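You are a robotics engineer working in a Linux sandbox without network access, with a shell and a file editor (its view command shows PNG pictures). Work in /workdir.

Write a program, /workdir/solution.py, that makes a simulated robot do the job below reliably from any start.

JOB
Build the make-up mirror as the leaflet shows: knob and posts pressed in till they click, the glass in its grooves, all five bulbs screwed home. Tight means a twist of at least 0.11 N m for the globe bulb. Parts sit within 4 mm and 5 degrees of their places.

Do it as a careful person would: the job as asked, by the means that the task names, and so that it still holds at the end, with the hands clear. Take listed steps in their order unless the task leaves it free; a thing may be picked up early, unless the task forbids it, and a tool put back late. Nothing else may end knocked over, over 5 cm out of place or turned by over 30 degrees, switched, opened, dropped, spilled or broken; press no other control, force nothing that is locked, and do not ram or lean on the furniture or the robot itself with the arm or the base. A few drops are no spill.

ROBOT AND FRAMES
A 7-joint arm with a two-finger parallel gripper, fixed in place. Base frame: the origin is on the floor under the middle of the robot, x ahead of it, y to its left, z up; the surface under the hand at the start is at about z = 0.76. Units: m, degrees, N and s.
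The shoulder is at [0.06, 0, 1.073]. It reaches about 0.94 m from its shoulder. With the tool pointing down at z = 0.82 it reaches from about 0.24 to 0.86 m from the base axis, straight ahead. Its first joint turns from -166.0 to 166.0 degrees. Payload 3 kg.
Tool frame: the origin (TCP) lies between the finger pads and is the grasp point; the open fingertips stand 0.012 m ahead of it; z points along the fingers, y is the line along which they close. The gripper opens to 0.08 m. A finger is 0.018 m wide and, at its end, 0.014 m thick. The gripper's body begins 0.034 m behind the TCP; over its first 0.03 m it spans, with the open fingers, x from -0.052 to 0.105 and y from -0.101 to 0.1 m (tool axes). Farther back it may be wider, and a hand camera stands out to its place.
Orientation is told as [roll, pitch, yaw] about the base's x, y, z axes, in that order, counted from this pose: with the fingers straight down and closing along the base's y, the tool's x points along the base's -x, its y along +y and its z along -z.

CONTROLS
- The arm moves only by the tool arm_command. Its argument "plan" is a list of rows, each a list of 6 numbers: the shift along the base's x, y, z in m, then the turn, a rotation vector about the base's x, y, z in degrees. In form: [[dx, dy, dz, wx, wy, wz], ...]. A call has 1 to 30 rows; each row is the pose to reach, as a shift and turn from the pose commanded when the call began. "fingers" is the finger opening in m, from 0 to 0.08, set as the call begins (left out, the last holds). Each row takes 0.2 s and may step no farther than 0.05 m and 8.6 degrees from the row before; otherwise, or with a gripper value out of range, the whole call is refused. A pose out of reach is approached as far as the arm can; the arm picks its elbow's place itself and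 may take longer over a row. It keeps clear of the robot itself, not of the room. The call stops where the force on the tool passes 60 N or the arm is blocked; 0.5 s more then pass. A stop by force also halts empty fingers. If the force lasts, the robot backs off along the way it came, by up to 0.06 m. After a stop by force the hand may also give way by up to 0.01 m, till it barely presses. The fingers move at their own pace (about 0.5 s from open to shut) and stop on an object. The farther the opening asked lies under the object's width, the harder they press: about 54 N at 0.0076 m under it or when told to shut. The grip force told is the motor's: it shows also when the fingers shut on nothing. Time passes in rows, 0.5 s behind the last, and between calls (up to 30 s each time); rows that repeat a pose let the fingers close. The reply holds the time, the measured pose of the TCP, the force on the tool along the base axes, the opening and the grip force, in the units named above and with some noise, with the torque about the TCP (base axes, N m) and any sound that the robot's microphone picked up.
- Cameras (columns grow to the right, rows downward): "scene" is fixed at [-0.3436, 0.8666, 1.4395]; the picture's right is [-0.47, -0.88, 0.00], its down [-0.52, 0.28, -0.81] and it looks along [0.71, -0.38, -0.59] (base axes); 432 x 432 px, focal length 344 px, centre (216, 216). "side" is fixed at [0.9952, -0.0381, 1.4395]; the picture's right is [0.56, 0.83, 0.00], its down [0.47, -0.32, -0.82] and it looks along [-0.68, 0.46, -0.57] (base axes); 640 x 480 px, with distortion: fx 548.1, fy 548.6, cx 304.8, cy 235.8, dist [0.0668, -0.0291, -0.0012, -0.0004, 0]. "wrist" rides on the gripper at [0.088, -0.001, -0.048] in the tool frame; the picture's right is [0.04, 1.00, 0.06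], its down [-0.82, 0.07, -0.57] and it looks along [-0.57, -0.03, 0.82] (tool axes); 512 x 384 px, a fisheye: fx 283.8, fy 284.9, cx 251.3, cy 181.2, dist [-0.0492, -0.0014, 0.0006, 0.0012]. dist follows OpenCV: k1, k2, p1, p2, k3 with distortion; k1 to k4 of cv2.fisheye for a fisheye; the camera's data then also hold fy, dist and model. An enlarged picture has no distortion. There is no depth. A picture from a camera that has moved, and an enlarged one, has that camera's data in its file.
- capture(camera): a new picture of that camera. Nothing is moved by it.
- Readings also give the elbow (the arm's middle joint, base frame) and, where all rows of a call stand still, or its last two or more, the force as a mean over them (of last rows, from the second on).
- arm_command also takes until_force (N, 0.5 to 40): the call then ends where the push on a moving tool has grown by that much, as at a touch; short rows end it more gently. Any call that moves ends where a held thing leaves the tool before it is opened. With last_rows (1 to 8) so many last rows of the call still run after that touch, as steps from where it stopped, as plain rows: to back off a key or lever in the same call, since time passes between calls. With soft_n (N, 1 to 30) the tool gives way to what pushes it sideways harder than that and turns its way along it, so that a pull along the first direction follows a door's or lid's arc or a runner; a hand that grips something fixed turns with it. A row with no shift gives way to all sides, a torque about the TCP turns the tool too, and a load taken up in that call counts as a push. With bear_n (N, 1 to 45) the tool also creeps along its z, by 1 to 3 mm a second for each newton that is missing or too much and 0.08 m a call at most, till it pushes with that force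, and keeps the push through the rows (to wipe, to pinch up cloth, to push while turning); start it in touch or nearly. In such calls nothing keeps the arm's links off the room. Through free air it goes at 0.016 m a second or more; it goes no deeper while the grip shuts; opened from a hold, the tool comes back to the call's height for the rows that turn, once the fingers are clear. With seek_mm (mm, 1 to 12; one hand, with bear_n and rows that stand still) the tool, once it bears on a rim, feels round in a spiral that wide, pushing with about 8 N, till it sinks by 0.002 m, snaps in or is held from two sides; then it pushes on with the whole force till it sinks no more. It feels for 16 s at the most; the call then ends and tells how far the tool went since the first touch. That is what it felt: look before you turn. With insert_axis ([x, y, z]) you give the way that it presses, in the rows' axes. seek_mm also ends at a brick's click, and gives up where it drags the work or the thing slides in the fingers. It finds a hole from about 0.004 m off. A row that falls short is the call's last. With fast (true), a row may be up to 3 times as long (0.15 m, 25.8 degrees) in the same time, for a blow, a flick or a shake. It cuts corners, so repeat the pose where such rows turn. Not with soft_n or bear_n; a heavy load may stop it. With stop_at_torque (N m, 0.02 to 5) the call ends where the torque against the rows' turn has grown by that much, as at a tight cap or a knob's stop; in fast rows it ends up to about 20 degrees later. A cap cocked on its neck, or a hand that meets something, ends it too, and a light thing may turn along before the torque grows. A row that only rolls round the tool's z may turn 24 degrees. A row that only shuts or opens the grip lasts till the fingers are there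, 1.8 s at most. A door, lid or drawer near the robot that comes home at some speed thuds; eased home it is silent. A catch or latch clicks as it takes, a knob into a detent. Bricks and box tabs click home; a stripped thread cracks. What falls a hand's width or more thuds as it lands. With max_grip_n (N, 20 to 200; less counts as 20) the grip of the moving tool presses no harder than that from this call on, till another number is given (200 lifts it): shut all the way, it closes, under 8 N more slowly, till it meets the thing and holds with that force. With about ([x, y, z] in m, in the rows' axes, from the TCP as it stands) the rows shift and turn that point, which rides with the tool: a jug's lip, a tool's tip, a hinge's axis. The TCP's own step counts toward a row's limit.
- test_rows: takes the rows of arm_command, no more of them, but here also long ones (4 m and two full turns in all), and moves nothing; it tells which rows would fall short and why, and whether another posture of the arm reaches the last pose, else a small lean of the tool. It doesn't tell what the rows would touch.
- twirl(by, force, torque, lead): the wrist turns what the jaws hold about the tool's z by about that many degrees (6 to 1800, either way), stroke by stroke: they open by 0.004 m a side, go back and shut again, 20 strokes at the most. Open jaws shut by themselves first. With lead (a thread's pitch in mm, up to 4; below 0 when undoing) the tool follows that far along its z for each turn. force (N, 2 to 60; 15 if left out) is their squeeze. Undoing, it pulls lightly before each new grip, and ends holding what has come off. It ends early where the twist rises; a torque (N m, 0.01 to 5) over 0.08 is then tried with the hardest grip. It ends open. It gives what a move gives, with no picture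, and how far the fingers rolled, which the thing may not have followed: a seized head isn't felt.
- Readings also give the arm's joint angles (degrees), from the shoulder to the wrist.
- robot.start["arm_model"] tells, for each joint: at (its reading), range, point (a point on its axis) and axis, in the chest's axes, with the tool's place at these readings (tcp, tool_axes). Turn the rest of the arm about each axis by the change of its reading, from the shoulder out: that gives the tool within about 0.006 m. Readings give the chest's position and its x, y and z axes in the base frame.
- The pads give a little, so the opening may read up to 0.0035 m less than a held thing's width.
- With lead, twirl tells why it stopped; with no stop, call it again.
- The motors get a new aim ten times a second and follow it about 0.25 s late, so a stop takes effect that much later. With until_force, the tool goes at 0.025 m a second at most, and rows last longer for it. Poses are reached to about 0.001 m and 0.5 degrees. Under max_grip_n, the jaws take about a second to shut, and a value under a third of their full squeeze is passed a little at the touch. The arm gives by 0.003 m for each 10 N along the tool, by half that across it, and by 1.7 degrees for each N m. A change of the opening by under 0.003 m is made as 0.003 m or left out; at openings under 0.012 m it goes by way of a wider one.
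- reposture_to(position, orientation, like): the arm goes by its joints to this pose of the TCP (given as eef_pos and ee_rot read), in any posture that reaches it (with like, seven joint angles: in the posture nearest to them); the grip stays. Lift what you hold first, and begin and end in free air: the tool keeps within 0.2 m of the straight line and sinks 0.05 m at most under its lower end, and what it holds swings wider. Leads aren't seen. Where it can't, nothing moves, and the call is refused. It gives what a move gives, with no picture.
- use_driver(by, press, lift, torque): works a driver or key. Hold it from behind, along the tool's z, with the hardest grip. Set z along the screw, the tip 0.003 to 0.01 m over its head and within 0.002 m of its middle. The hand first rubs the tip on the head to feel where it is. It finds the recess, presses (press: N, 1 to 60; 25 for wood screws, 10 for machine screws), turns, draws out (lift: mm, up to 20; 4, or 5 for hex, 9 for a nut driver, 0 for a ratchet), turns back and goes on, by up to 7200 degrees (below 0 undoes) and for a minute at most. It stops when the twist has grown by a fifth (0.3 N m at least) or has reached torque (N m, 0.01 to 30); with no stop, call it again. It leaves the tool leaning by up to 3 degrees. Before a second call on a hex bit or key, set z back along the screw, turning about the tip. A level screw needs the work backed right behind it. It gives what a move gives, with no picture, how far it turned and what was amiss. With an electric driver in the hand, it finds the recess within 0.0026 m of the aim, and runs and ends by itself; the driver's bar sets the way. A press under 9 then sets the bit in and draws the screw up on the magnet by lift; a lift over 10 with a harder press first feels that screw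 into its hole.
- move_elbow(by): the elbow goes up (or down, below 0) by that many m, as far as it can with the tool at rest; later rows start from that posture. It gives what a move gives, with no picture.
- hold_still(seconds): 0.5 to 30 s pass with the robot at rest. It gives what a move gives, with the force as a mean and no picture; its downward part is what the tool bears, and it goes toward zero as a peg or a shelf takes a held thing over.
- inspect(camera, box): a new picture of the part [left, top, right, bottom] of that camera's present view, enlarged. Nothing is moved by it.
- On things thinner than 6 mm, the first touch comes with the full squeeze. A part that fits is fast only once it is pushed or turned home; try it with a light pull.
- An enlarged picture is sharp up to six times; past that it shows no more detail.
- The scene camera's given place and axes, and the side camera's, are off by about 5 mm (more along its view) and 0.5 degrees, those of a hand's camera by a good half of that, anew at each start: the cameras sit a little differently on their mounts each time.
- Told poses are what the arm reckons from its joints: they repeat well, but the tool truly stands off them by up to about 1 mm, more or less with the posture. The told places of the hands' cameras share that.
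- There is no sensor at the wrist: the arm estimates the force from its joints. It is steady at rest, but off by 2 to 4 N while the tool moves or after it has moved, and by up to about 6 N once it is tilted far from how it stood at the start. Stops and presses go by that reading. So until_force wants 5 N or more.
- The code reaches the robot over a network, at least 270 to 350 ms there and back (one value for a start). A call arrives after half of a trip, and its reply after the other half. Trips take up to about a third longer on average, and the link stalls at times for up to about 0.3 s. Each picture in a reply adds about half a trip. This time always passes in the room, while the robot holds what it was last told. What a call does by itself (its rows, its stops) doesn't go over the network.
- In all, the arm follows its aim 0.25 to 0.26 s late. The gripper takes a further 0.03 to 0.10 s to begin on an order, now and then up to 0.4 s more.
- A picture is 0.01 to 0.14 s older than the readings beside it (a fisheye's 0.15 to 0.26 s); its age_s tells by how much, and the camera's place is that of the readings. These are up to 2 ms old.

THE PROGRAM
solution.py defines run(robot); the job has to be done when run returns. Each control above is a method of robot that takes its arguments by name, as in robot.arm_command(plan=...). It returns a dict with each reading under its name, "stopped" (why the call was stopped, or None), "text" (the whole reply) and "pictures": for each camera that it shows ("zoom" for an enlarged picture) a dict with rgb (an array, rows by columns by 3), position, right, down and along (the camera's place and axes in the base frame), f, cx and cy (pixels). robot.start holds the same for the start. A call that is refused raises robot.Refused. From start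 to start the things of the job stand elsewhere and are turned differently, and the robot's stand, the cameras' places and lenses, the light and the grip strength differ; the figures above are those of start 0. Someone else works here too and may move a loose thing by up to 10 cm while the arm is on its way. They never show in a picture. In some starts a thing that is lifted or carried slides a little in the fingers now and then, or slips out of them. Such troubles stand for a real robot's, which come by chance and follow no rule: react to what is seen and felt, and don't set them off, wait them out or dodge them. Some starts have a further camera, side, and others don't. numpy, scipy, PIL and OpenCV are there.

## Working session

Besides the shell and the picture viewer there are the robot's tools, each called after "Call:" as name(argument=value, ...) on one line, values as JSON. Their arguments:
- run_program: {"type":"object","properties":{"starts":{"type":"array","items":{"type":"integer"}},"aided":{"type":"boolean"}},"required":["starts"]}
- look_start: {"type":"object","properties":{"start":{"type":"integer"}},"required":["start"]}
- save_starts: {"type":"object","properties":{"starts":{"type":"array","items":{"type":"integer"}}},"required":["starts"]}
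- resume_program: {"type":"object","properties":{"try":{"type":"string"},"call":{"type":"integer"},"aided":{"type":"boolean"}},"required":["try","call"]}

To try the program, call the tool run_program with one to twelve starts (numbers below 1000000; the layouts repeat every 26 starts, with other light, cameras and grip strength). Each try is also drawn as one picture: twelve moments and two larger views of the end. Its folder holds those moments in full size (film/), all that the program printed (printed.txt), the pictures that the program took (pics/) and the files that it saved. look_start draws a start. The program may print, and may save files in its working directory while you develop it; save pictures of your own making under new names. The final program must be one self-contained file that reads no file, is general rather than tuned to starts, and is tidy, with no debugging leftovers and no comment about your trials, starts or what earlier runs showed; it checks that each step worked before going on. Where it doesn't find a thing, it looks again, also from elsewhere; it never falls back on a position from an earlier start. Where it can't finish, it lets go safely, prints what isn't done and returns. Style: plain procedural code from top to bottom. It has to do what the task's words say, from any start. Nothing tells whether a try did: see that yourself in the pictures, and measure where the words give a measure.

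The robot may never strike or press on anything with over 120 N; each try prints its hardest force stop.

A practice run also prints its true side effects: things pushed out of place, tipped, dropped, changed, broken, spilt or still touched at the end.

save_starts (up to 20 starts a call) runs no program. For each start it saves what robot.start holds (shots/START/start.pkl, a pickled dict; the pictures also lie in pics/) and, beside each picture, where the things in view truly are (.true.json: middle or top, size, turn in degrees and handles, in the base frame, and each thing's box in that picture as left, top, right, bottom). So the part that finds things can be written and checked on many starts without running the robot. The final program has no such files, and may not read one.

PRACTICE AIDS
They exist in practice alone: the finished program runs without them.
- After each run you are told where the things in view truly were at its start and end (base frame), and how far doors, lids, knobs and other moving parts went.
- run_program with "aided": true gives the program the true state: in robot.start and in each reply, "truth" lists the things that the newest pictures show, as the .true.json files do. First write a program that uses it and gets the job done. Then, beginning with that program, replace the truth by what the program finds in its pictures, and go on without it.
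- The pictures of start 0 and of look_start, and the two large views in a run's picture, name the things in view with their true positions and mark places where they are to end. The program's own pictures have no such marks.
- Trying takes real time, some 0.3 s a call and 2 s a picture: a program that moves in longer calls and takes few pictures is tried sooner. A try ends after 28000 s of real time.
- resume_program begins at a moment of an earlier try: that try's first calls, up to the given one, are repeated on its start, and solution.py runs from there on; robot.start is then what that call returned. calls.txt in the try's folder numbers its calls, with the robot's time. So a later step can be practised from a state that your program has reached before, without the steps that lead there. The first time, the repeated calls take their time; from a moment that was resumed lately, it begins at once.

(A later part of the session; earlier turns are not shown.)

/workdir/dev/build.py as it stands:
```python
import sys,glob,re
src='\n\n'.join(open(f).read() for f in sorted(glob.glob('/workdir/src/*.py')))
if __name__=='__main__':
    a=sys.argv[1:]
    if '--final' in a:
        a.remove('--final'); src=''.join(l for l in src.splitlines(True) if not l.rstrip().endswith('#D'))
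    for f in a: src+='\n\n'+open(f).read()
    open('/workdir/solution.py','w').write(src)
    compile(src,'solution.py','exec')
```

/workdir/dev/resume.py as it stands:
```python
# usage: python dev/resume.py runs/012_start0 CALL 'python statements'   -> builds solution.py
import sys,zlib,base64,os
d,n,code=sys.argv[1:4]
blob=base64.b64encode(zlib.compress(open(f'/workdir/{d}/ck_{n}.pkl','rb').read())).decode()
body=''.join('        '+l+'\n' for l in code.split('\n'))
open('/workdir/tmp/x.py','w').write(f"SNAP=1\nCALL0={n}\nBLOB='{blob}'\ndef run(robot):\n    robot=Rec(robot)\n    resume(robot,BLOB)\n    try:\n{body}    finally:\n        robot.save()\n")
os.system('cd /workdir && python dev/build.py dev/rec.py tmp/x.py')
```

```bash
cd /workdir && cat src/h_hand.py src/i_steps.py; cat dev/rec.py dev/resume.py dev/build.py tmp/x.py
```

```text
# ------------------------------------------------------------------ handling

# For each kind, in mm: where it is gripped, its width there, what the fingers open beyond that,
# the squeeze in N, how deep it goes into its seat, and the turns after which it is the same.
HANDLING = {
    'knob': dict(grip=16.0, width=24.6, extra=12, squeeze=200, depth=11.2, twins=range(0, 360, 15)),
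    'post': dict(grip=141.0, width=22.9, extra=18, squeeze=200, depth=20.5, twins=(0, 180)),
    'glass': dict(grip=109.0, width=3.8, extra=20, squeeze=200, depth=136.0, twins=(0, 180)),
    'rail': dict(grip=14.5, width=39.7, extra=12, squeeze=200, depth=12.0, twins=(0, 180)),
    'bulb': dict(grip=4.0, width=33.9, extra=10, squeeze=25, depth=7.5, twins=range(0, 360, 15))}

# For each kind, the middles (x toward the camera) and radii of the pictures that it is measured in.
SPOTS = {'base': [(BASE[2] * EZ, 135)], 'knob': [(9 * EZ, 32)], 'post': [(145 * EZ, 30), (40 * EZ, 50)],
         'glass': [(80 * EZ, 120), ([80, 0, 105], 28), ([85, 0, 10], 28)],
         'rail': [(25 * EZ, 140), ([60, 0, 25], 40)], 'bulb': [(-8 * EZ, 48)]}


def opening_for(name):
    how = HANDLING[kind_of(name)]
    return (how['width'] * KIT['scale'] + how['extra']) * MM


def backed(tool, distance):
    return shifted(tool, -distance * tool[1][:, 2])


def pictures_of(name, pose):
    side = [np.sign((compose(ARM['pose'], ARM['camera'])[0] - pose[0]) @ pose[1][:, 0]), 1, 1]
    return [close_view(on_part(pose, np.multiply(middle, side)), radius * MM)
            for middle, radius in SPOTS[kind_of(name)]]


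def refit(name, views, pose, play, pivot=None):
    """Fits a part from several starting poses within its play, and keeps the best."""
    pivot, screens = pivot or (pose[0], LEVEL), screens_but(name)
    nudges = [np.zeros(6)] + [size * step for step in np.diag(play) if step.max() >= 1
                              for size in (-2.2, -0.9, 0.9, 2.2)]
    finds = []
    for nudge in nudges:
        moved = compose(pivot, (nudge[:3] * MM, turn(nudge[3:])))
        start = compose(moved, compose(inverse(pivot), pose))
        found, match = fit(views, DRAWINGS[kind_of(name)], start, play, pivot=moved, screens=screens)
        finds.append((found, match - 0.015 * nudge.any()))
    show(name, views, best_of(finds))  #D
    return best_of(finds)


def locate(name, views):
    """Measures a loose part near where it was last seen; the last picture has to bear it out."""
    kind, screens = kind_of(name), screens_but(name)
    play = {'bulb': [3, 3, 2, 10, 10, 10], 'knob': [3, 3, 0.5, 0, 0, 0],
            'post': [2, 2, 0.5, 0.7, 0.7, 4]}.get(kind, [3, 3, 0.5, 0, 0, 1.5])
    pose = best_of(refit(name, views, spun(PLACE[name], yaw), play)
                   for yaw in ((0, 90) if kind == 'post' else (0,)))[0]
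    match = fit(views[-1:], DRAWINGS[kind], pose, [0.5] * 6, (1, 0.7), screens=screens)[1]
    print('   locate', name, loc(pose), 'change', loc(pose, PLACE[name]), '%.2f' % match)  #D
    if match < 0.35:
        raise RuntimeError(f'the {kind} is not where it was')
    PLACE[name] = pose


def look_in_hand():
    """Measures how the held part sits between the fingers."""
    name, pose = ARM['held'], compose(ARM['pose'], ARM['grip'])
    views = pictures_of(name, pose)
    for view in views:
        view['screens'].pop()
    play = [2, 0.4, 2, 5, 8, 5] if kind_of(name) == 'bulb' else [2, 0.4, 2, 0.5, 2, 0.5]
    found, match = refit(name, views, pose, play, ARM['pose'])
    print('   in hand', name, loc(found, pose), '%.2f' % match)  #D
    if match < 0.25:
        raise RuntimeError(f'the {kind_of(name)} is not to be seen in the fingers')
    ARM['grip'] = compose(inverse(ARM['pose']), found)


def grasps_of(name):
    """The tool poses that grip a part, each with a cost for how awkward it is."""
    kind, part = kind_of(name), PLACE[name]
    grasps = []
    if kind == 'bulb':
        for yaw, pitch, roll, ahead in grid(range(0, 360, 10), range(-30, 41, 10), range(-30, 31, 15),
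                                            [3, 7]).reshape(-1, 4):
            axes = tool_axes(yaw + heading(part[1][:, 2]), pitch, roll)
            cap = -part[1][:, 2] @ axes
            if abs(cap[1]) < 0.62 and cap[2] > -0.05:
                hidden = 5 * (cap[0] < -0.3)
                cost = tilt_of(cap) / 25 + 5 * abs(cap[1]) + (pitch / 35) ** 2 + (roll / 25) ** 2
                grasps.append((cost + hidden + (ahead > 3), backed((part[0], axes), ahead * MM)))
    else:
        yaws = range(0, 360, {'knob': 15, 'post': 90}.get(kind, 180))
        for yaw, pitch in grid(yaws, range(-80, 81, 5)).reshape(-1, 2):
            point = HANDLING[kind]['grip'] * EZ - 14 * (kind == 'glass') * turn(yaw * EZ)[:, 0]
            grasps.append((abs(pitch) / 12, (on_part(part, point), part[1] @ tool_axes(yaw, pitch))))
    return sorted(grasps, key=lambda grasp: grasp[0])


def tightness(tools, width, around, rise):
    """A cost for how tight it is at these poses, and behind and above them."""
    room = leeway(tools, width, around)
    for others in ([backed(tool, 0.02) for tool in tools], [backed(tool, 0.04) for tool in tools],
                   [shifted(tool, rise * EZ) for tool in tools]):
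        left = np.flatnonzero(room > 1)
        if len(left):
            room[left] = np.minimum(room[left], leeway([others[k] for k in left], width, around))
    return np.where(room > 1, 14 / np.maximum(room, 1), np.inf)


def best_twin(name, seat, grip, around):
    """Which way round to put a part into its seat, held like that: the cost and its pose."""
    how = HANDLING[kind_of(name)]
    seats = [spun(seat, yaw) for yaw in how['twins']]
    tools = [compose(pose, inverse(grip)) for pose in seats]
    costs = tightness(tools, opening_for(name), around, (how['depth'] + 15) * MM)
    angles, slack = postures(tools)
    costs += np.abs(angles[:, 6] + 10) / 300 + 10 / np.maximum(slack, 1)
    return costs.min(), seats[costs.argmin()]


def best_grasp(name, seat):
    """The grip that suits both the place where a part lies and its seat: its cost and pose."""
    grasps, around, best, at_seat = grasps_of(name), obstacles(name), (np.inf, None), {}
    round_part = kind_of(name) in ('knob', 'bulb')
    for first in range(0, len(grasps), 60):
        costs, tools = zip(*grasps[first:first + 60])
        if costs[0] + 3 > best[0]:
            break
        costs = costs + tightness(tools, opening_for(name), around, 0.04)
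        for index in np.argsort(costs):
            if costs[index] + 0.7 < best[0]:
                grip = compose(inverse(tools[index]), PLACE[name])
                hold = tuple(np.round(8 * grip[1][:, 2])) if round_part else first + index
                if hold not in at_seat:
                    at_seat[hold] = best_twin(name, seat, grip, around)[0]
                if costs[index] + at_seat[hold] < best[0]:
                    best = costs[index] + at_seat[hold], tools[index]
    return best


def grasp_for(name, seat):
    cost, grasp = best_grasp(name, seat)
    if grasp is None:
        raise RuntimeError(f'there is no room to grip the {kind_of(name)}')
    print('   grasp', name, '%.1f' % cost, loc((grasp[0], grasp[1] @ TOOL_DOWN)))  #D
    return grasp


def pick_up(name, seat):
    """Looks at a part twice on the way in, grips it and lifts it."""
    kind = kind_of(name)
    how, radius = HANDLING[kind], SPOTS[kind][0][1] * MM
    set_fingers(0.08)
    go_and_see(name, on_part(PLACE[name], skin_of(kind)[::17]),
               turn(40 * EZ) @ grasp_for(name, seat)[1], 0.15 + radius)
    views = pictures_of(name, PLACE[name])
    locate(name, views)
    set_fingers(opening_for(name))
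    for _ in range(3):
        planned = grasp_for(name, seat)
        grip = compose(inverse(planned), PLACE[name])
        travel(backed(planned, 0.04))
        views.append(close_view(planned[0], min(radius, 0.06)))
        locate(name, views)
        grasp = compose(PLACE[name], inverse(grip))
        if kind == 'bulb':
            turned = length(swing(planned[1] @ grip[1][:, 2], PLACE[name][1][:, 2]))
            grasp = PLACE[name][0] - planned[1] @ grip[0], planned[1]
        else:
            turned = length(turn_of(grasp[1] @ planned[1].T))
        if length(grasp[0] - planned[0]) < 2 * MM and turned < 6:
            break
    if not (creep(backed(grasp, 0.025)) and creep(grasp)):
        raise RuntimeError(f'the fingers met something beside the {kind}')
    set_fingers(0, how['squeeze'])
    print('   gripped %.1f' % (ARM['width'] * 1000), 'off', (ARM['pose'][0] - grasp[0]) * 1000, ARM['force'])  #D
    if not -6.5 < ARM['width'] / MM - how['width'] * KIT['scale'] < 3 or ARM['width'] < MM:
        raise RuntimeError(f'the fingers missed the {kind}')
    ARM['held'], ARM['grip'] = name, compose(inverse(ARM['pose']), PLACE[name])
    if not glide(shifted(ARM['aim'], 0.04 * EZ), 0.01):
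        raise RuntimeError(f'the {kind} did not come along')


def see_mirror(name, points, axes, distance):
    """Measures a fitted part round some of its points, and with it where the mirror stands."""
    go_and_see(name, on_part(PLACE[name], points), axes, distance)
    views = pictures_of(name, PLACE[name])
    views.append(close_view(on_part(PLACE[name], np.mean(points, axis=0)), 0.04))
    pose, match = refit(name, views, PLACE[name], [4, 4, 0.3, 0, 0, 2])
    print('   mirror', name, loc(pose, PLACE[name]), '%.2f' % match)  #D
    if match < 0.4:
        raise RuntimeError('the mirror is not where it was')
    move_mirror(name, pose)


def gap_to(seat):
    return (compose(ARM['pose'], ARM['grip'])[0] - seat[0])[2] / MM


def lower_into(seat):
    """Brings the held part over its seat and lowers it till it touches. Gives the mm still to go."""
    name = ARM['held']
    depth = HANDLING[kind_of(name)]['depth'] * KIT['scale'] * MM
    seat = best_twin(name, seat, ARM['grip'], obstacles())[1]
    travel(compose(shifted(seat, (depth + 0.015) * EZ), inverse(ARM['grip'])))
    look_in_hand()
    tool = compose(seat, inverse(ARM['grip']))
    glide(shifted(tool, (depth + 0.010) * EZ), 0.01)
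    creep(shifted(tool, (depth + 0.003) * EZ))
    miss = (compose(ARM['pose'], ARM['grip'])[0] - seat[0]) * [1, 1, 0]
    snap_shot('hover')  #D
    if not creep(shifted(tool, (depth - 0.005) * EZ - 0.5 * miss), 0.002):
        print('   on the rim at %.1f' % gap_to(seat))  #D
        note(ARM['robot'].arm_command(plan=[[0] * 6] * 3, bear_n=10, seek_mm=3, insert_axis=[0, 0, -1]))
        print('   sought', loc(compose(ARM['pose'], ARM['grip']), seat), ARM['robot'].log[-1][2]['text'][-260:].replace('\n', ' '))  #D
    creep(shifted(ARM['aim'], -(gap_to(seat) + 3) * MM * EZ))
    print('   lowered', name, 'miss', miss * 1000, loc(compose(ARM['pose'], ARM['grip']), seat), ARM['force'], ARM['heard'])  #D
    snap_shot('lowered')  #D
    return gap_to(seat)


def press(limit):
    """Pushes straight down, harder and harder, till a click or till the limit in N."""
    start = ARM['pose']
    for _ in range(16):
        if 'snap' in ARM['heard'] or ARM['force'][2] > limit:
            break
        drift = (ARM['pose'][0] - start[0]) * [1, 1, 0]
        twist = turn_of(ARM['pose'][1] @ start[1].T)
        follow([(ARM['aim'][0] - 3 * MM * EZ - drift, turn(-twist) @ ARM['aim'][1])] * 3)
    print('   pressed', (ARM['pose'][0] - start[0]) * 1000, ARM['force'], ARM['heard'])  #D
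    follow([ARM['pose']] * 2)


def let_go():
    name, ARM['held'] = ARM['held'], None
    PLACE[name] = compose(ARM['pose'], ARM['grip'])
    set_fingers(opening_for(name))
    glide(backed(ARM['aim'], 0.045), 0.012)
# ------------------------------------------------------------------ the leaflet's steps

def seat_on(name, point):
    return on_part(PLACE[name], point), PLACE[name][1]


def placing_axes(seat):
    return (best_twin(ARM['held'], seat, ARM['grip'], obstacles())[1][1]) @ ARM['grip'][1].T


def plug_in(name, mouth):
    foot = mouth - HANDLING[kind_of(name)]['depth'] * EZ
    pick_up(name, seat_on('base', foot))
    see_mirror('base', [mouth], placing_axes(seat_on('base', foot)), 0.17 if name == 'knob' else 0.235)
    ARM['heard'] = ''
    gap = lower_into(seat_on('base', foot))
    if gap > 5:
        raise RuntimeError('missed')
    press(50)
    let_go()
    KIT['fitted'].add(name)
    views = pictures_of(name, PLACE[name])
    PLACE[name], match = refit(name, views, PLACE[name], [2, 2, 2, 0.7, 0.7, 2])
    print('   seated', loc(PLACE[name]), match)


def fit_knob():
    plug_in('knob', SHAFT)


def fit_post(name):
    taken = [PLACE[other][0] for other in KIT['fitted'] if kind_of(other) == 'post']
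    holes = [hole for hole in HOLES if all(length(on_part(PLACE['base'], hole) - p) > 0.05 for p in taken)]
    plug_in(name, min(holes, key=lambda hole: length(on_part(PLACE['base'], hole) - PLACE[name][0])))


def seat_on_posts(height):
    """Measures the tops of both posts. Gives the pose between them, so high over the board."""
    names, middle = ('post 1', 'post 2'), np.r_[HOLES.mean(0)[:2], height]
    tops = [on_part(PLACE[name], (POST[2] + 1) * EZ) for name in names]
    around = [top + 14 * MM * way for top in tops for way in (EX, EY, -EX, -EY)]
    go_and_see('posts', around, placing_axes(seat_on('base', middle)), 0.24)
    for name in names:
        pose, match = refit(name, pictures_of(name, PLACE[name]), PLACE[name], [2, 2, 0.2, 0.3, 0.3, 1])
        print('   ', name, loc(pose), '%.2f' % match)  #D
        if match < 0.4:
            raise RuntimeError('the mirror is not where it was')
        PLACE[name] = pose
    first, second = (on_part(PLACE[name], POST[2] * EZ) for name in names)
    return np.r_[(first + second)[:2] / 2, seat_on('base', middle)[0][2]], turn(heading(second - first) * EZ)


def check(name):
    views = pictures_of(name, PLACE[name])
    PLACE[name], match = refit(name, views, PLACE[name], [2, 2, 2, 0.7, 0.7, 2])
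    print('   seated', loc(PLACE[name]), match)


def fit_glass():
    pick_up('glass', seat_on('base', HOLES.mean(0)))
    checkpoint('glass held')
    gap = lower_into(seat_on_posts(BASE[2]))
    let_go()
    KIT['fitted'].add('glass')
    go_and_see('glass', on_part(PLACE['glass'], [[-70,0,120],[70,0,120],[0,0,0]]), tool_axes(heading(PLACE['base'][1][:, 1])), 0.27)
    check('glass')


def fit_rail():
    height = BASE[2] + POST[2] - HANDLING['post']['depth'] - HANDLING['rail']['depth']
    pick_up('rail', seat_on('base', np.r_[HOLES.mean(0)[:2], height]))
    checkpoint('rail held')
    ARM['heard'] = ''
    gap = lower_into(seat_on_posts(height))
    press(30)
    let_go()
    KIT['fitted'].add('rail')
    go_and_see('rail', on_part(PLACE['rail'], SOCKETS), tool_axes(heading(PLACE['base'][1][:, 1])), 0.25)
    check('rail')
# ---- dev recorder
import pickle as _pk, time as _time
class Rec:
    def __init__(s, robot):
        s.r = robot; s.start = robot.start; s.Refused = robot.Refused; s.log = []; s.t0=_time.time()
    def __getattr__(s, name):
        def call(**kw):
            try: out = getattr(s.r, name)(**kw)
< truncated lines 325-387 >
.../XZx+WVNPiW8NJwiRK6rul69kVKDxTaBW0k8miQHcRmJqDnG8yPDO5q7QErzaV7qIF0COjkEcSmUPzyXOa9cEXXTxb5ZOTT4cW+thkmkwGXZaeIZF43rBJ23ZT+lQ4bVlanJFNRnTMh/uNmZDeUB13P75VD+/tq5/T0BNr/WxI+8xd3Q8qk/v6r2QygLxZT9X7/z/2S/B0m3WCfq8O6TmKAeMjr+ztrGBBcFOq05FMHbM9W/+VJ4oCN+ODm5e10+HWEfOfKmg4YyGebXOdxwOyR0OJGEh00FTXXCUYMgNDN2dwrXDIo5O7cqzfIhGEnPn2Cez94me0l7vtFBr9o6fuaZOTGh06ah2Q/xCivWVS0lQJhyV5nFxDRPLz9nlxxvR9UDl3OOln6z+9rZBfF5TEhxNIuOty3D07focQLVlLgRJbRHUIZE6xOV5avkOmDSPpE+TTKC9ddmwy6X6B81HDUpvEdCdXnWUFOhlTQTumaF5/BBKdFxLpYdxIsZImZGqJ6fcsBm5lfN5gwF3e/7MRiEhgK7MmMKaaCupWnhEY0uj87iuf9rBdq51E1zDlUeH3cb7P4JSY0p9kcuLujF14+s7h4Yi0N0pZ3QclpJsiYyI/9mCSCqWiXPhvVV56HhKdlTzBBIYZekxpJBLbvxSW9j2nQTAwT34L2+aIINV0/RSKkeLVVrRxEddfleFO5g0xod+e/m1xKgLmwC0vLl9HhUd1xhXLkcOU2maD5tsifBt8vz2xRf3VS0kDOmglmtXknPo33wLF6q1FyLB3yVHyEjcyY8PLRQQ0e8kc2PUnrbA0dEsLnFq00Rj6b7Em9KtID7WZCj1HFBImsZXE1KF6a+xLKN23rgSxux/zHqE5amXnJ9pw0Wq/vkqsHW7thnoDX3p2oPksTSM65JsEEqYznnT8duiHu+1YJdQYDBj1vy3miuEgkt98+kdMJy6KFFbx1uVAroy24D/V9SrQG7YGRAXBZq3a4oZ4MN4xvT+sBC+ZzV0X8TB0Ah4LUhKjFFFgUF6vsuJYF0V0i9r/MB2BhTf50xw4KtH1avchgBQt2n6EkkTn90O9+ouUZqs/b776f+iTMguKrESLxHX1g81RhXWkyBY7JPry2QQZdJ4tmB4X0QU59CpuvnQLqOx7apS1mQfuXxC/e6n3gIr1py0dRKgROaFnk/2DCwpueTL92EmwUqYoQ3EOFp82lp6/QmfDc2i7oWhAJEu3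K99bEofpwZkU//zCa/5fMRbWo/xLYPbma3EgFuBh6aXsXEy5Xmhxd8a4XVGZCH1xGeUfpgOVG8yYmmLatO5rl3Av82kn7L5rSQOcx38iPKiaQoqUXH/lFhHQFU3bvJRrMvTm23fcNWq+juud33iWC5bZ1aumoDmxzV1G+h+LipYAmK1gfuXS0+PUbNnq+7+IVMdlMSLke1sptJcDOP1tc1DWRJ7PV7ToP0HhMxZPKPAggMRf1i4Hyzqa9lJY7t9BzciI/98z2gJfbvFPz79Gh4OxcQnUyE3qU683tkntA9eiSe66oP4zdYBv+5DoTuAU+dXqoX9C7uiNksSADGgR+C+yKYYKQrPxAq0MPrMgornuWgvLOw8pSrgcT0hcEKjaNd4NU68WzKk0MOObZKL/InQnHbq/8YXCmG2RWHFjdOccAN0PVe4PHUN1Yok/9+WkQ5Isu+7aJkmHY0XxZUyMLcjn6XYzIQTDJfXs6244MNbeyni0oZoHVOZ8FxUboenlXrDTq+84X8vIZmSy4L+nHtWMPAPelWv/KXjIQuD8fxSaygLhC0aw9awB8G8vulMpTIPKp6XT3ZRbIxFqUbdg/AAryebxhZwpIfZ0WIPig54SssLgybwA6zkdppDykQIsXaX2CIwtStrJ4pfn9YFKTGNI4TAHRNJWXP3ah8RzMmKMeQvvzvTpcXkUFOd/jZSuNWVAqN5BeZNAHyj5TYXXoes2VrA7CdhasUN60RXIE9aF7XowOHKWCX9dwTu0WFthyYvtiY0gwKthifOoBFconmI2u61jglREmK69NAnJyvcIpEhXuytA0ypRZcM5QL6/9cy94p8bI98rQYDZu++uPy1jQYC4oUq5Fgs1tQvc00mnAmj86a8pjgp/Ic1m3j71Qw91ys7eHBusmRIaiKUzITctdsdm9F7jqds++SqD+YkBl7Dra57bJqwJStxPhyxeLLT7z6VDlYG1kjZ5jYlnMHa0kQO2TmuAdv+jQdIA4rVLPhOC7q04L2RAgd+rszT59BqSkNGUx0D4fZY+uTxhC++2J6P4CXwbcEV6SebGcCaopgfvO+qH91uqYWfOYAbJjvvCxBLln/EDsw2w3lF22PS+M8lT/nEZdbxHaz4Et9XEx3bBswcGh60uZsP3Qd+eXr1B+rwsJ1YrogE3ZfI2fXnDAo7KEYiXLhOTlxWfYiR2whe/yyXeiXGg/F/PGfJYBiSfsph7LD4GOys4nhYOToJ7+S/+ONBtEtJqStAiDkFd3bK5GmQyeDze8CRRmQ9Yy2kRY8iAcP1z8+ownGTRCTdc/m8cGe8s/H+XUh+BuMU/xn3+f+jDy3Ha9PhboZHqtff5rACrNTr3LpJPh2s2HRpqDaP9crFp/rWAAyIOOvtKoXio2sxHNaGGBRei4xO5jA3B0wS71ZWco8HNR79O6ChZMvB6rmhEdAGKG1/pHrylw5OHxw/dfsMDeosX0ZkU/XHZ83viSRwGH0CceGvdZoCZq07zGsx/oR1XBSJ8KJcz3fL4JLAi/YvmqRLQfBMOP0redo4KCyTZbj1AWxDK2+lu/6QO78ZfrqoqokChF95YJYAFf6Fzm2OE+KJmL9HvBpcL3nlqHMA8WVJ2TWpT0iwQN3xtX8m+gQY7WsET2YRY8X7knbN8DEhj4rC5t8EN1VPqZiPC9LPA7YCSpu5UENec86mgvaNCx537UCgsW9GQXj23u7YWdou/a/Mk0KGGcGQ9A+z9D7eJ0RyURlkoOdp/vpYFYZxtl/04WsKcG7UsciPD8zKi0sSQdGp0e/TpkxgL6l87T0W0E2LuxseeXCAO6NvnNs5BmQbD8hUoBNwKU1mWvPWbJAJENJ3+Li7FgWGBn1Ti3B3JjXN4svMIAKyLLNBPlEe2SteGD6wnALTz2+Z0IE/ZJzbp+Rv7/Mri67mF5D/hGnX9paMGE+WoX6c0oXr7pBMg3mfcAfborZjwYudmvfyZhEu3bigXr99l0QoJPny37Nwe4r3cKrbFjwlRP0IE1+R1gZ7bt4C0ZLggf7Q3Y4oT6nTUHqtfxD8ONbVzTLavJ4DPfPddZnw1pvd8Y8fVDULXgVfiwNxnsRbbPiGmyoSTD9e6ly0NwMOPZMtVCMkh8/HFGXokNfgb1zHW6Q7BbARbyTZPh9+XgwSsybLB6LN8ysmgQhjlm+Xv+kGHz/vURgsvY4HLeYJNq+QBs7D1Rnr6NAhLUacJBUTZEyv2x2ukzAJ0TytvPRaA+Xfad+C9+NphJa4welhuAmXOHU7vrKXDD/mYhbxbth6JQscON/WC9vHqijB/lxy7vO4/oLAgq9/mzJ6AfFGy0b6ywQnWU/+slC9D+R1UdH8j3g0XqFHUmigobj9zWX96O9m2m2DXd931Aoxod2PmBCmnpWcrj71l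g0PJow/oTffCxbdcWEZRPy8JzBk+U/ONh9BsjoT7YeGlyyRYzGhSZvTiW9ZwFJfcOcV1ekMA27uGetlAapNzuv3HzIQtMuYGTD3eSYN206tVGVJ8/un1ht9lNFtS3X3vDT+4F0f33tij8oMHmB9WOz66j8S9yWJH1iQhJA/Y/b1BowM8/4pB5lwXKdy/Nd17ZCw4TolXdqB+v7Zl/5FkwCxxOOR93fkOE6wneY2uf04G+TCjN/CwLqNs0jmfuIkLGPkmrzjE62G4qL033ZYHsF77atcMEyO5a9ap2BQNOKtzcXuCJ8tRSSYclZwmg/HtudsqeARnQU3jVlQXxbCHV7QtRHVhUKHQyngGWJ70PSDizwMV4enqpGQHMthoG2q9gwkf6fkd7UxYMCiUUr0P9hc6ixoYH+1H+npmnYoPyUdwfinLJwR6YnNqbK4P6N49tez8tMUJ5kOa3/o93J+jnSuvt4efCuZF1DQ+Rt7dMb18yaOoA7S8xOzpWcoHP1lsn/h0T9nC+e8llD8OOr/TbZDUy2LJ9jr86yoYeFdF7kQLD0Nx88sMaAzKsFiH3rHRmQ0aW6nDmpyEweJUsnHMF5XG9iT0UOzaMrg959j1iCG7c54jVvifDi3tsmtAONrA1Q2cltgyBKSe37yyqD51SF1yMADYcUSwYnREdBOt733xUxClwqdU3UwFdj98f5JH5fgBK3o1abN9PASPda9dDN7FhatDEVevcABScm5L8nkaB4M4sx83r2LDukeubhyoDIFDXK7euhwIqbgVvrdRQ3O3e4bngSz/omko/npShwq26MHipwIYg+/kPnC73A++5/ZzCISoU6Zdd90NxFGD1MefV6n7YwGiIbrtFBYvv1Wtjxdiw5XbylEBrHzyLO/NwqpsK8XElBbOCbJCjpcidDOiDoHNRxdekaNDn75fWtADlnbHPbUTpPrA2KjKKs0P79nvVy68ovn4GJTFc3pLgcHpIMSeJBu0njXvpbOT/BM1v/iESiB24kVvRQoP5V19czZtgAXO71enmqV5wc12SNyZAB8XKwADVARZkvW9cV5XcC6qHB509LOgwNSZx4kAXCxQukBaPa/bCQW0hr62hdNhv+k3YFOWjEK1HF6zqiFAqOi/seBkdxhjhc1/rWRCZ77uSepgIo+l0z14uHS4e4Gu1qEJ1iOz6VwQmAXRWz1FuaTGA8SHp29FSlO/G6SLLwgkwblA5esf9H4dVaJuK0L4NDfmu8IEAp3RSNi3lMaBwXdpO6m30nDlis4kdAbau7Q/naDJBIDO9a1UaCz5fBquqgR6o5S1bvBj1/8PjLIbcDRQv6cdpT070QJzbgbe77jDBd2Vbczeq92Y+j8spj3UAH2Pny9OqXHiospq9QZEF1ym+NSYqI5DMbt6vIjsJPXeCqwrfsuHSvDitRv4R6FVfKjt7bBL6X1Z9z33BhivLv3475jMMpVvDQP7CJPx+qSa1PYcNp3bbX7DbPQyPZp5ZXKmaBNN7fD4699ggmxA9Jq89DBqDF6PiFpLhielXD99kNkQ7KL+sFhqGclehGeOdZDginjk8G4U8f3+xPqx9CLZYCN5JSSLDhWLFwqFLbNDustu67doQGKZInojoIoOuqlOWbAAbZtyS1RsAOW8sfkp4OQW22e0OeerFhsuUp9LSU4NguSO5dDWqYwv29yxIQPHYJe30Vi9nEGKjFY+2ZqJ9Ll1LazrIho9bF6QygwdA8EGVW8YTCmz2oLQko+uj5pkeTZoD4Hmi/N6zCQrsvXNq/NVeNgyfOaf8DNUtiod13415USH1Zvq7VBN0fdvtRrvIftj9ZtWxbSeo8MdaV/0niscJN4f6Jev6ga2x9V59DhXs8sQuKRuyQWGiqrW5uw++V96jVoxTYc4iJ/exLht23vB2qNnRD52XrA6a+SKHYzLeGqqwwcEq2MtDsQ/21dnFTrnS4N3YtZuvUZzqX9h91baWBMytQ23aD2mw6K29+bZVaJ7P1RU7uJIgT7pWobGPBolFVbmaK9iQ/GBULupPL4jZqwtXo/6an5yi6Y/id2bmPL3/Xi9YMCQ3ie2nQ5D8WrWlkmwg7r8VfmJTL2g7Ze0qSaAjVwM4QkvZcFp5yUHtNiKEnXVdkN9Ih99XW0luqD68bEVYbq7UC5mR1ambDzBgJLVjQzOKX1OtAwv7XhNhiMxl6iUxICem4tOHadQXbFU8UGZOBPnDisn+HxlwaVaeFIrimsQ+qDvRQQCxFLLFBB8T7IvY1TM05PnSz0MnjxEgnGlATkV9++2Tee06ZBZ08PlV7ab3QLlIots5f1RPdG2wVR9nQbbIg123g3pAINziecQTJrQQPgcMjaL4Clt1yvZ1J4RuMY0gBHNhePX9naPuLCjc4Oi3H8WFm3/kvOe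ak/CuYnPGuhE2ZLIJtRKLRlDezjN1ODsJ/nZJupbdbFiSqhDyYHIYGIeT9pVVTAK9IvdNfhMbLJgyZov3oHiJ7iIvbZ+EsPbKrdN1qA4J9Ni+aO0w2B6hzHClyUCVGfq4qwzFl35owZDwMLg8qn5+yZEMosOGX6ZesmGv3a6F2p1D8ORI92x2JhlO7ErX4GSjOvxIYcmh+CFg3M5gnRwng5vmRMY2FHcd/FY9282HIOzPcNIHDQosKRL5PnGDDXRyL3XezCCIjYgyXp+iQGjZd/ZILBu8FGIeX38+CBcIjxTWvqKAwpkrFnphaB1f+Oilhg7AebfOZSffUODtyqch/KFoX+nkWPasH4CqpTq/rL5RIDyx76LBeTZUPZ+q3fZmALT9rQVLL1DBVa9ZXh/Fo6mM27jl0QGwChAS21hOhbGHFefGj7Hh2AuJQwaLB6DM27RHbZYKy70i7NiH2bBQtC9XEfWV6hmj2bFGNNBfErjtwH4Upy8rk+fv6wflA06fD1yiQcjkpQapPej+W9alw2p9oPr41fj50zTI9kv5k2iD4qV9/qhuEwl8vV6lhubToNHE0VV9J8pHx9Upj06SwGpNfi8Z1TPnYkln5C3ZwJWelGe0kKCoO+Hz0XN0kJg5L5WzGcVLfauPygkSHH2fM8X3ig4eR0d3bdBD+XSrzK0x6IV2tUUeZvfo8DTQIVzCgA2xxss7hG/1QiRpntV6dQb4R83uPqqF4vR4il0ryi8eQb9Li9wYsGiHScF8dTTOc36ElndEOPPKa/el+wxY0kvjW7iaDUJrhI5L2BDBL3hz3dVuBrh0rrjkrsyGyrdL5HIGCRB02JHxfgkTzPz0bVahunddWI9Bsi8B4sbEcrdYMmHRZH+OMcrXKaGDK3pneiB+m/bg10tMiIxamF2KHNgyt5PXs5EAXjDx57okykMb58IyxNF8qs2vu/GxE5YMHJpxD+NCRcej7WuaWCBnMJTQuKoTJp+HNmTd4YJUxq8HzZ2o3xkN+Mn/ZBja+gYT3y6ZBK5UM8FZlAN3Dx0dM0B55PVHNYGByEkoLF+99sccG66nnzecnRiGY6+KDSVaJ8EzR84olIc8uVdx7HrjMFwMFw2ckiKDoH3aikNkNmwodPhAyxkGyp3x+BAnMkTvyX57dQCNUzj35FcUL8GH+quHfMjw09j1NT8R1e3BQjpZKF7UF2jI96O+wIT4/b3cZzZsdT6bvSVhCI5Y5CefRX0BtWMDJbwexYsO5fptiyH4kKig/ciQAl52UxSTChTvf0JOVv0YBJmA8T9Hr1BgS65mhM1rtI4KNyeL8wZhnfKF1S9qKHB6VanPm2dsYC7zJ4Q5D4J9VPG7Kwuo4OHsvf/MI7R/Bhp01EUGQfy9IafDkgpta+mjEXfZkG7sLP6qdADUrGrZT2KosHReWQUDxanny5jKVe4D4GB6fprzkQrlBLELBXFsuBBQkR4mPAA50XbbXgvSQL2B/rwpgg26ijKGXa/6oWjUR3F0Bw1+zp8a2nqFDe8Tx6xVDvbDgir7r5ev0cAy4sw9QRSnop5GK3dq94Ht0ZSDkiE0KL+yNjfyArp/t91J/jYSjBp/WkgpR3U+l0tUP8sGk1OOrgP+JIjKNh9W/E6D3EPzXq72Q/nr9p6nlZ0kOB/yYrr0Kh2kHdeu+OCK7tcPW+XiR4L2FQvTVleh+ipLR98B1b1uLR/F1BajOi1Tjjnygw6Ja/tstqN4P6IQL70ioxfUJUWzKfoM2GozV5VyAHklqc/ertcLNYoSbgb+DDDf2t60BdXJLsszw141EKFlcfVwUy4D0t5NFAKKdynT1A/HUF8sU3ds/O4IA35c0M1/tBs5tkmp35lMAAkjS7Ps5UxY2PqTdQw5QO/S0HJcTwTJkHnFmoVM2Asmd0pQvs49YxwkUEYAy0UdUkJkJgwV8b1QQ/ldNHxiXHwbAT4VbpeVQPVTY8XBgW9b2UBue3d0VKUT7E8LHbqpzwUj62WXqShOd3Y+piSGdwBRWkL72y4uPHrjqjG3hg0+/gX1JCIJ9vjFX1zGT4M/eynfAe0Hk7QMv7tLB8BQ67icpgEFdjwisPqfs+EF83D5vrdEiD1U9i5pAxOS6KOpRymoz32+IPv+JRKoNGsZRojRwdF72kVKgAOtLx8lnj2PPPzjnXxPlA6vJIoeLFDnwOP4n3rGmX3Ae2dokixJBwHuiSUnnTjQpPhB35LSBzPl6l3H5BkgSNqvsSqeA1OSu9aoK0yAXY2jUIoBqvcorrfJj9lQKt5DpQeRQFnyfDi/OROCQwx94ykckKbTpJTkRoFJfBxoMDkKy9cVvMtEn2ttxEm2akMH8PzNDYTYXJC7Z+/hZMyByD16h9x/j8CyiN5r2krjoDUQEqCCnj+PbcCUKUM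+PHFYoHl5Akwr+Yqe5LOh+cVUuievA6zFT18T5XLhrkuza0owB7oS99r6LByF+cutd3prjMMl06520U/Iw373C161w+DnHUq1ipwALve00+YeNnbO5NXrJcD/ED/vMax6/bwLN/Hz5dJkp6kZZfg5b06mjZZqD/Hzqey/y800r+dg50S9UC2/pNOOn9ekUKez/WQRfm4SKH1U2pSCnzMj7WVDMlrEwc57URr6YNpKws9daeesu29dgZ9/Ilnl4bsoFz+HpEbPqkbvDn4eSFa2W8O7NPxcDo0Wi4nCNPx8jHpnIksojoOdU9FYeIYtupKDnRdBW/2k7Pov/NyGo1Hfhqgj+PkJK3SDqKl1+DkGOsvP2n+pwc8TEKv42jNYhv+/fpE/sz7i6P6/fx41ISPONinA+/pMpVsKfwh4fz09aftY9hneN12o63JUX8XB+pdKz58fYsfwPiLYedi/rxyv5wU/+rKFb+N15uxX78geEw5W7/1sfWJQt4CD1V1plzekf+nC658EETWnmNd4HdI72fze4gGex0fKP4Yf8+Ng+XTMM2uD0iYOltc20quqk/k5WH5R8S2YXkTBnV/akTaj1Ix7W+L0oe7TA9zVYPfbsEqKg7la/yZqc9VqDuaq0LwbfabHOZirPSGPc6bDcVe117iOf83CXY1YJHNgJwF3NZI578z8xVzM1QtzS4eaFDiYq9Mpk0WnjnMxV9PMnPnD0ef629WbBfPzjUtxV3M42uUL0fP/drWi/eXPaJQX/nZV6uyFZ2encVe/2YfLsi05mKunFitmy+7jYK7+eng8ZmI5B3N1tnPA+rAYB3N16drHumH6HMxVgn1gwmI5DuZqm3AT5D3HXVUz9KoT38XBXL1LGEzcuY6DuVquH+S1bAkHczX58u9VK6/irt7jnY19eYCDubpr0cCYBtrnf7ua2CFZPKnMwVw1sp5aLC3JwVxdWSYm+nApB3M1e5i7NgVd/9tVCIjeTF/IxVw1+6BowL6Nu+q5Zf+8U+c5mKuku9lrWlA98Lert61UdQORJ3+7+mLtqvuvjTiYq9fbUhRq0Dr+7WqM5PMi7hYO5qqrVvVmJU0O5qr8RgvPYTsO5urpX3PUHyoczFUeIfyx4H3c1c2Xcpd4u3AwV6fPJL6t3MjBXI3slzNgiHMwV4N+yLa8LcNdDRzdH5Ydgru69MbQyGsbDuaqwKqux15rOZir9r8uCKnJcjBXndqCmrdRcFddLtlenPcKd7WQ79TigDDc1YwwZ2OyOwdzNW7CzHQ+iuu/Xd1w5qxwPhrP365On7eMmZ+EuwrNeqEPM3FXo6RBRXkId3Vf6j5mz2/c1adGS9c2rORirs7J1d/XsuNirv6ZX1g6dhV3lSdRpfbiLu7q6ac3Z/cO4a4uPSS8xz0Jd1WsvnBKQY+LubpqUd+8iTu4q5vGncy8HuOuJsWocexPczFXz5zUOfalBneVLN9K+/EJd/V8sURbYxruahD5evKW67ircdv2BbsW4K7anVTpJqfhru5UOh+TsJqLufpoj4ww7wPuqhQ9vkfrGe7qxh2qhTMxuKvCN16cnJvFXZURUG5PasddbZC7riX8CndVcLJ29uMD3NUSpyybbwm4q3daqw6ExeGuKk5nBp6Nw10tj9YPbQ3FXX3X2xr6RYKLuTqyd96OvVzc1QMv7fzzCbirEo4dFw+W4a6qmbWNpZbgri76aur5qAB3db66w2znG9zVfjgVOu8J7uqtHdz82lbcVZpYvm5fBu6qH12HRpXhYq6+Tjp4YFcv7urp6K1/HhTirv5hfwz9HI+7ylnSKHkXefO3q+xv8z5G/cBdjXuSoJHWjLsasTGctiMXd7VNbI3d4lTcVcKYqoQKqq/+drU3aa5mVIuLuaolLW+zfxZ3dflN4aimQdxV/ll2zFg17mpe1Kr9iam4q6fjeZ/HBLmYq+WDIw1h8lzMVT5NhveCI1zM1ZanfzaWXuBirirbvjv39A7u6oX1AV9FWnFXg5e58H34hbvqt8bXL16Ki7lKrTA31znCw1yN8ylLsxDiYq7GEV228r3EXb0vd21HoyQXc7Xwh1DcDgUu5qrQ/S6DTTTcVfqVwaevjbiYq246l/T6rLiYq9yPNTLPlnIxV9m/DInyi7iYqwsP/qk10+RirrZc+bKiGT3nb1fr9Ve3+WXirq5wq7frMuViribyGSksUeVirhY6d3zvnc/FXI1+cvjVUBAXczV5RfuyM7u4mKum6w3P0tE+/9vVyFl/8+eyXMxVnTO2twkCXMxViVHfB678XMzVdEGbd/bo+t+u6t8bbXj5E3fVgHmp8XUC7qqTe0Hy+lNczNX293xvE1E98Ler8f5htZtRnP3taubBK1qBG7iYq2EzzPxwtI5/u3p56yLzNzpczNW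D9vKNo4pczFUxl8zpLGsu5qrnasfgyuVczFUy35Buyw3cVe3shQ+07bmYq9R0qlUoWq+/XQ3mP99YgPrKv131VQ50DC7AXfUWLlx64hwXc3VhudGZQEsu5urcDh09LRUu5urO1d13yUu4mKt2Mx2HFw7hrtpn5wnU5+Cu5mg03dJH+/ZvV9OelbU8P8zFXA1b+rCtfgsXc1UtvS3dX5SLuUrNfCTzIRJ3VZ+XJOp2C3c12OTe669duKtWlflX7vJwV+8f96mMleRhrvLMlbSZ23mYq1NaItY553mYq2QjuZJTSbirHu2cOPFu3NWFYSf6V0fhrvIzRCJH1HmYqzLrN9/ITcRd1RIt+6J5F3c1sjA8bJknD3PVMyWelVqCuzpgoXGpshZ31XfAzyUuDnfVR5ys+DsMdzXUO19Q9Qnu6vaU0OMv4nBXYUenjK08D3P1VlBA+psK3FVBaYoHMwN3VTMgDCqu4K7ylS/+UcPBXRXeEHLUrgF3tcJ8srw1B3d1bqnC9eupuKsvouYGSyNwVxO+yY2bheGuSin8XrgpDHe1oCBZNDmQh7n6er7m0jQBHuZqz3lnohgZd3Un4eWcfyvu6uLIdYLLC3BX5X20zh7Mw12dFXkw7f4Ed/W7bXHcrRe4q1+8mkTr03FXrwfsNY6sw10dNhR8/yANd9VdOiE4X4SHufq09PXXJW24qx4FdxKP5eCuTi1fvfRGOO7qxCaVx46aPMzVcUWXQ9Ys3NXQz5TSgzW4qxdcBoNFMnBX6w0jRppicVdbRK4+Gj/Mw1z9XHrE9skqHuaqksn5QWkO7qpo1Qmp+C7c1Z8qe5blvMFdffTyyqjtNdxVjzc2Ljl/cFcLFpscNBfnYa5O2+34+cGGh7la2+74IdiPh7m67OLyhd6JuKt+Dp/Ptr3HXfU3LU+K4eKuutt+/L1XiIe5Ovz1YQfXZgpzNTRNWnUxHw9zNWxexaf3j3FXb5iPE68J8jBXc5RPLBeR4mGu/qnX+TgzjLs6krNlcyDy8m9XHQ4T3j/YysNcneSsyPHh52GuTqy+dWJwFnf1Z4jjPn4lHubq+5y1efHoOX+7Wu581WXDLdxV8etKo7c28TBXIzVu57ct52GuPoleF3N/Bnf10uc3plm+PMzVaEvtp3rbeJirmxxuzi9A+/xvVy+qtnT4ivIwV9XS89TS53BXBYSbtFVncVeTdF/sXjaLu6pZb3LwDBt3de0y4sHACNzVffHCSlw3HubqB5qT1T5rHuZq+J1+258aPMzVW6G95ZvX8DBXg1btMrZE6/i3qwEebh3n1XiYq7uvnD/4RJqHuboo5lekhwkPc9Vx71vB0KU8zNVBDaP3iTG4q8qtx7RZO3iYq8N1Vj3b0Hr97ar/us6DAb9xV113faFufYK7ekxf5KGGNw9z9efobT4DIx7mKi8g/j1Dloe5Cns3aLxYwMNc3b5qPaWhC3d1R6vAnej7uKv37FarfffhYa5e65B2OoV8+9vVQINZlxgdHubqijotTd2FPMzV4abfT2KCeZirmivoD1TjcVdPn/i+7Wkz7urWccElThTc1ZSExl27BKcwVym+lysKjacwV6n2XgSvU1OYq4PHgyx1onBXHX/sketqxl39mVvnQw7GXZ2VPimZrTCFuSrikKrkE4m7umqztCsjEXc1uHdwKclxCnPVqYIccjAPd7XzVJRQ6FvcVbdFnxi7w3BXXbdYFFQH8TBXA1MF706k464aV/TxToXhrm4MWJ8jIT6FuRr/8LPGhVe4q3+MLacL03BXle71f75yloe5+m3UPTZiEnd13hESU6oSd/WVr/nO5Pu4q1MGwXJ7r+GuPnp5xO/SRR7maoTi+XP8aH7+dlVo++G0GVSX/u3qEyL9gZ3PFOZqrlZ0xsE53NWWzLITnQO4q6Z8wom6dbirv/Pi7vRl466Kp8XMX56Fu8rZ+CNS7R7uKuOimNzhR7irjTdWZ0Qn465evfe8xaoMd7XHzWPfsTjc1cMmFMHT86cwVx+MiJ5rr8dddSROrVS5j7tKNbuasf8CD3O1/2ioroLSFOZqn3X5hNA47mrgd0vr5SW4q34xW4TaUnFXy92GTseH4K6+3zigk4vqq79drR8pGTqxbApzVeZE5yniBO7qwsm6x3ubcVfZu5/leL3AXb1N6D0jGcqDm1sE+P7jT9q5NLf4RZ4nz53zOJ6WlKYev9DN9axHWvxCHz9/t7T4Raf9z55T2vD//UU3LTl+8dnAgCCPi2fTds2LFzjl4Ypeoi+NDYznt929zdwy7Qp6CL+bv2vA8TQvAS/hXXxRaV5LYtLs0tR3zdu1AL2QvmYuqyjkJajl2QkVp80PMUKH4LLJ3oWil8nwz3D+L1+1a0H0f3ydda+2nu8jyjjqwwI38Nl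NQkO0N3Evy3Kr9X++ru77r/cjo7KDigy0KmcuyZ//8tO80p4sKBOQs6nyPz80+z++T3Sa98F5fHz/+yBvC8tui83thp+mn/XXdgyDs3u1aPy/GaQ7GqSeTrP4ZvI4yHkU37bfPwkR2kveGW022Tp2/D9eV9v81/taYw7LmrnylRkLMvsPNBpWzr2u6CEab/hrkPH8J3xdz579F5O5RvBozr6IMuhye/RQ0QZhkNgkEhfy7ydT6sLtJP+tX+H4yaiihc3k6p1Ph8JvjFht9fjP1yD2X+8vaBnzYx5aV/njZ6Vy1voNlVnVj21fRVlt/WucCwNcT/r+i2Ga+OlH791KguevQirqJj+DuWrbN8P/h2EW1UzNcmnj4LnxvEmHzSRIvhCcMVNAw/zP19XF//V+Z9mWrvPx2pV6OUtNfx+2qMygpXaHBfy95v+9pf/3geoJPb91KZkEHpvcRStcB8E3qUPPpvTfr3t7pKXehMAEPD+zTj9QfxIkvDn7xH/ugxvWHcsD9Cer5VqHpybR++u0ua9VrB2q9VyPJ6T9cq7O25XQqHtxLdTob/H/9Yf1Pweq+78MFH1DWSvXguL9+R3wbZfcvp7jY3DmovNM57t/P9DNQ9mnLvBPQIDV971vN08C565VxsX1VtVwfuh88ebJ6jwfp+2n0fuRF3eZxvZ4Vp8OvxxTcvVw9bHRi3lp79xh+/0nLt//fwN1C/R1+5czqnD2kuMmjc8w5dh3j5dIgLBLNcYzQpR/u/TVIW69N069hd4Q5pLZfla1490HpXfuXqtePRXke9WNCOZb33to/7wNpJAs4pNUBuyuGfs+cppRPR0p9S1yqKT6QGJnJcOb+D8H+r/N6D8D9bN6UhB+CtU1K0m2e/q64AijOWV24b8fqNpK9ZrRub5qmYJKI0XHQQi06I+6H0Cu/v7gxNWj81qrv6/iDF7RoleL2c24xOWRqo0DDleyibTqNU9+XBHtCK9eJ/PwvHD00P8cqN6/GGiC0ZuhVSKjoLpjo3yZFgmOU2qYIQv+/UB9PEg+OR7dsKCk/6nZ7n4w+LYoSy+LCvNp+yzYkXXVGakXiZJFdGjYXSN7I4VULfR+6YOB94zqXReNiRZHYoGwUlXN4yrhfw5U/18MdNKt27B2ehisyLrDxUrtEBH/Zehsw78faBvJ50EekwWqLqX2+/yz4COtI+71mxfw7Y/OjvxFj6tlJ+fpPZxhgZd7mmnLjzTI3/lE5fHeF9WfByrX5Py+Ve09J15jyf1rj278FwNtOyX3+GLNCOypWLz6/dEGaNdOuJrU/e95MihOWUMmxlefzTGeUNrJgiec2ai+983VYUVjVr9uf6q+GtTt+Daiudol8yHF7hqz+npw+EC8Cav69fThU+UbMmGT20rl+iOf/lvR/0i8//sw5YV5XfqWXVAnmvAwUX0YGvSuk356/Ov5/Cfm89caea55QQMx3fqpBMlhcLidHyVpqQcror3a0OtqvhumIf+8n5/obpXio1t96J2p3HGqYfXbuxuXjM3KAo96s/PPf8d8YOC6/wPPpvtQ'
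def run(robot):
    robot=Rec(robot)
    resume(robot,BLOB)
    try:
        fit_glass(); checkpoint('glass')
        fit_rail(); checkpoint('rail')
    finally:
        robot.save()
```

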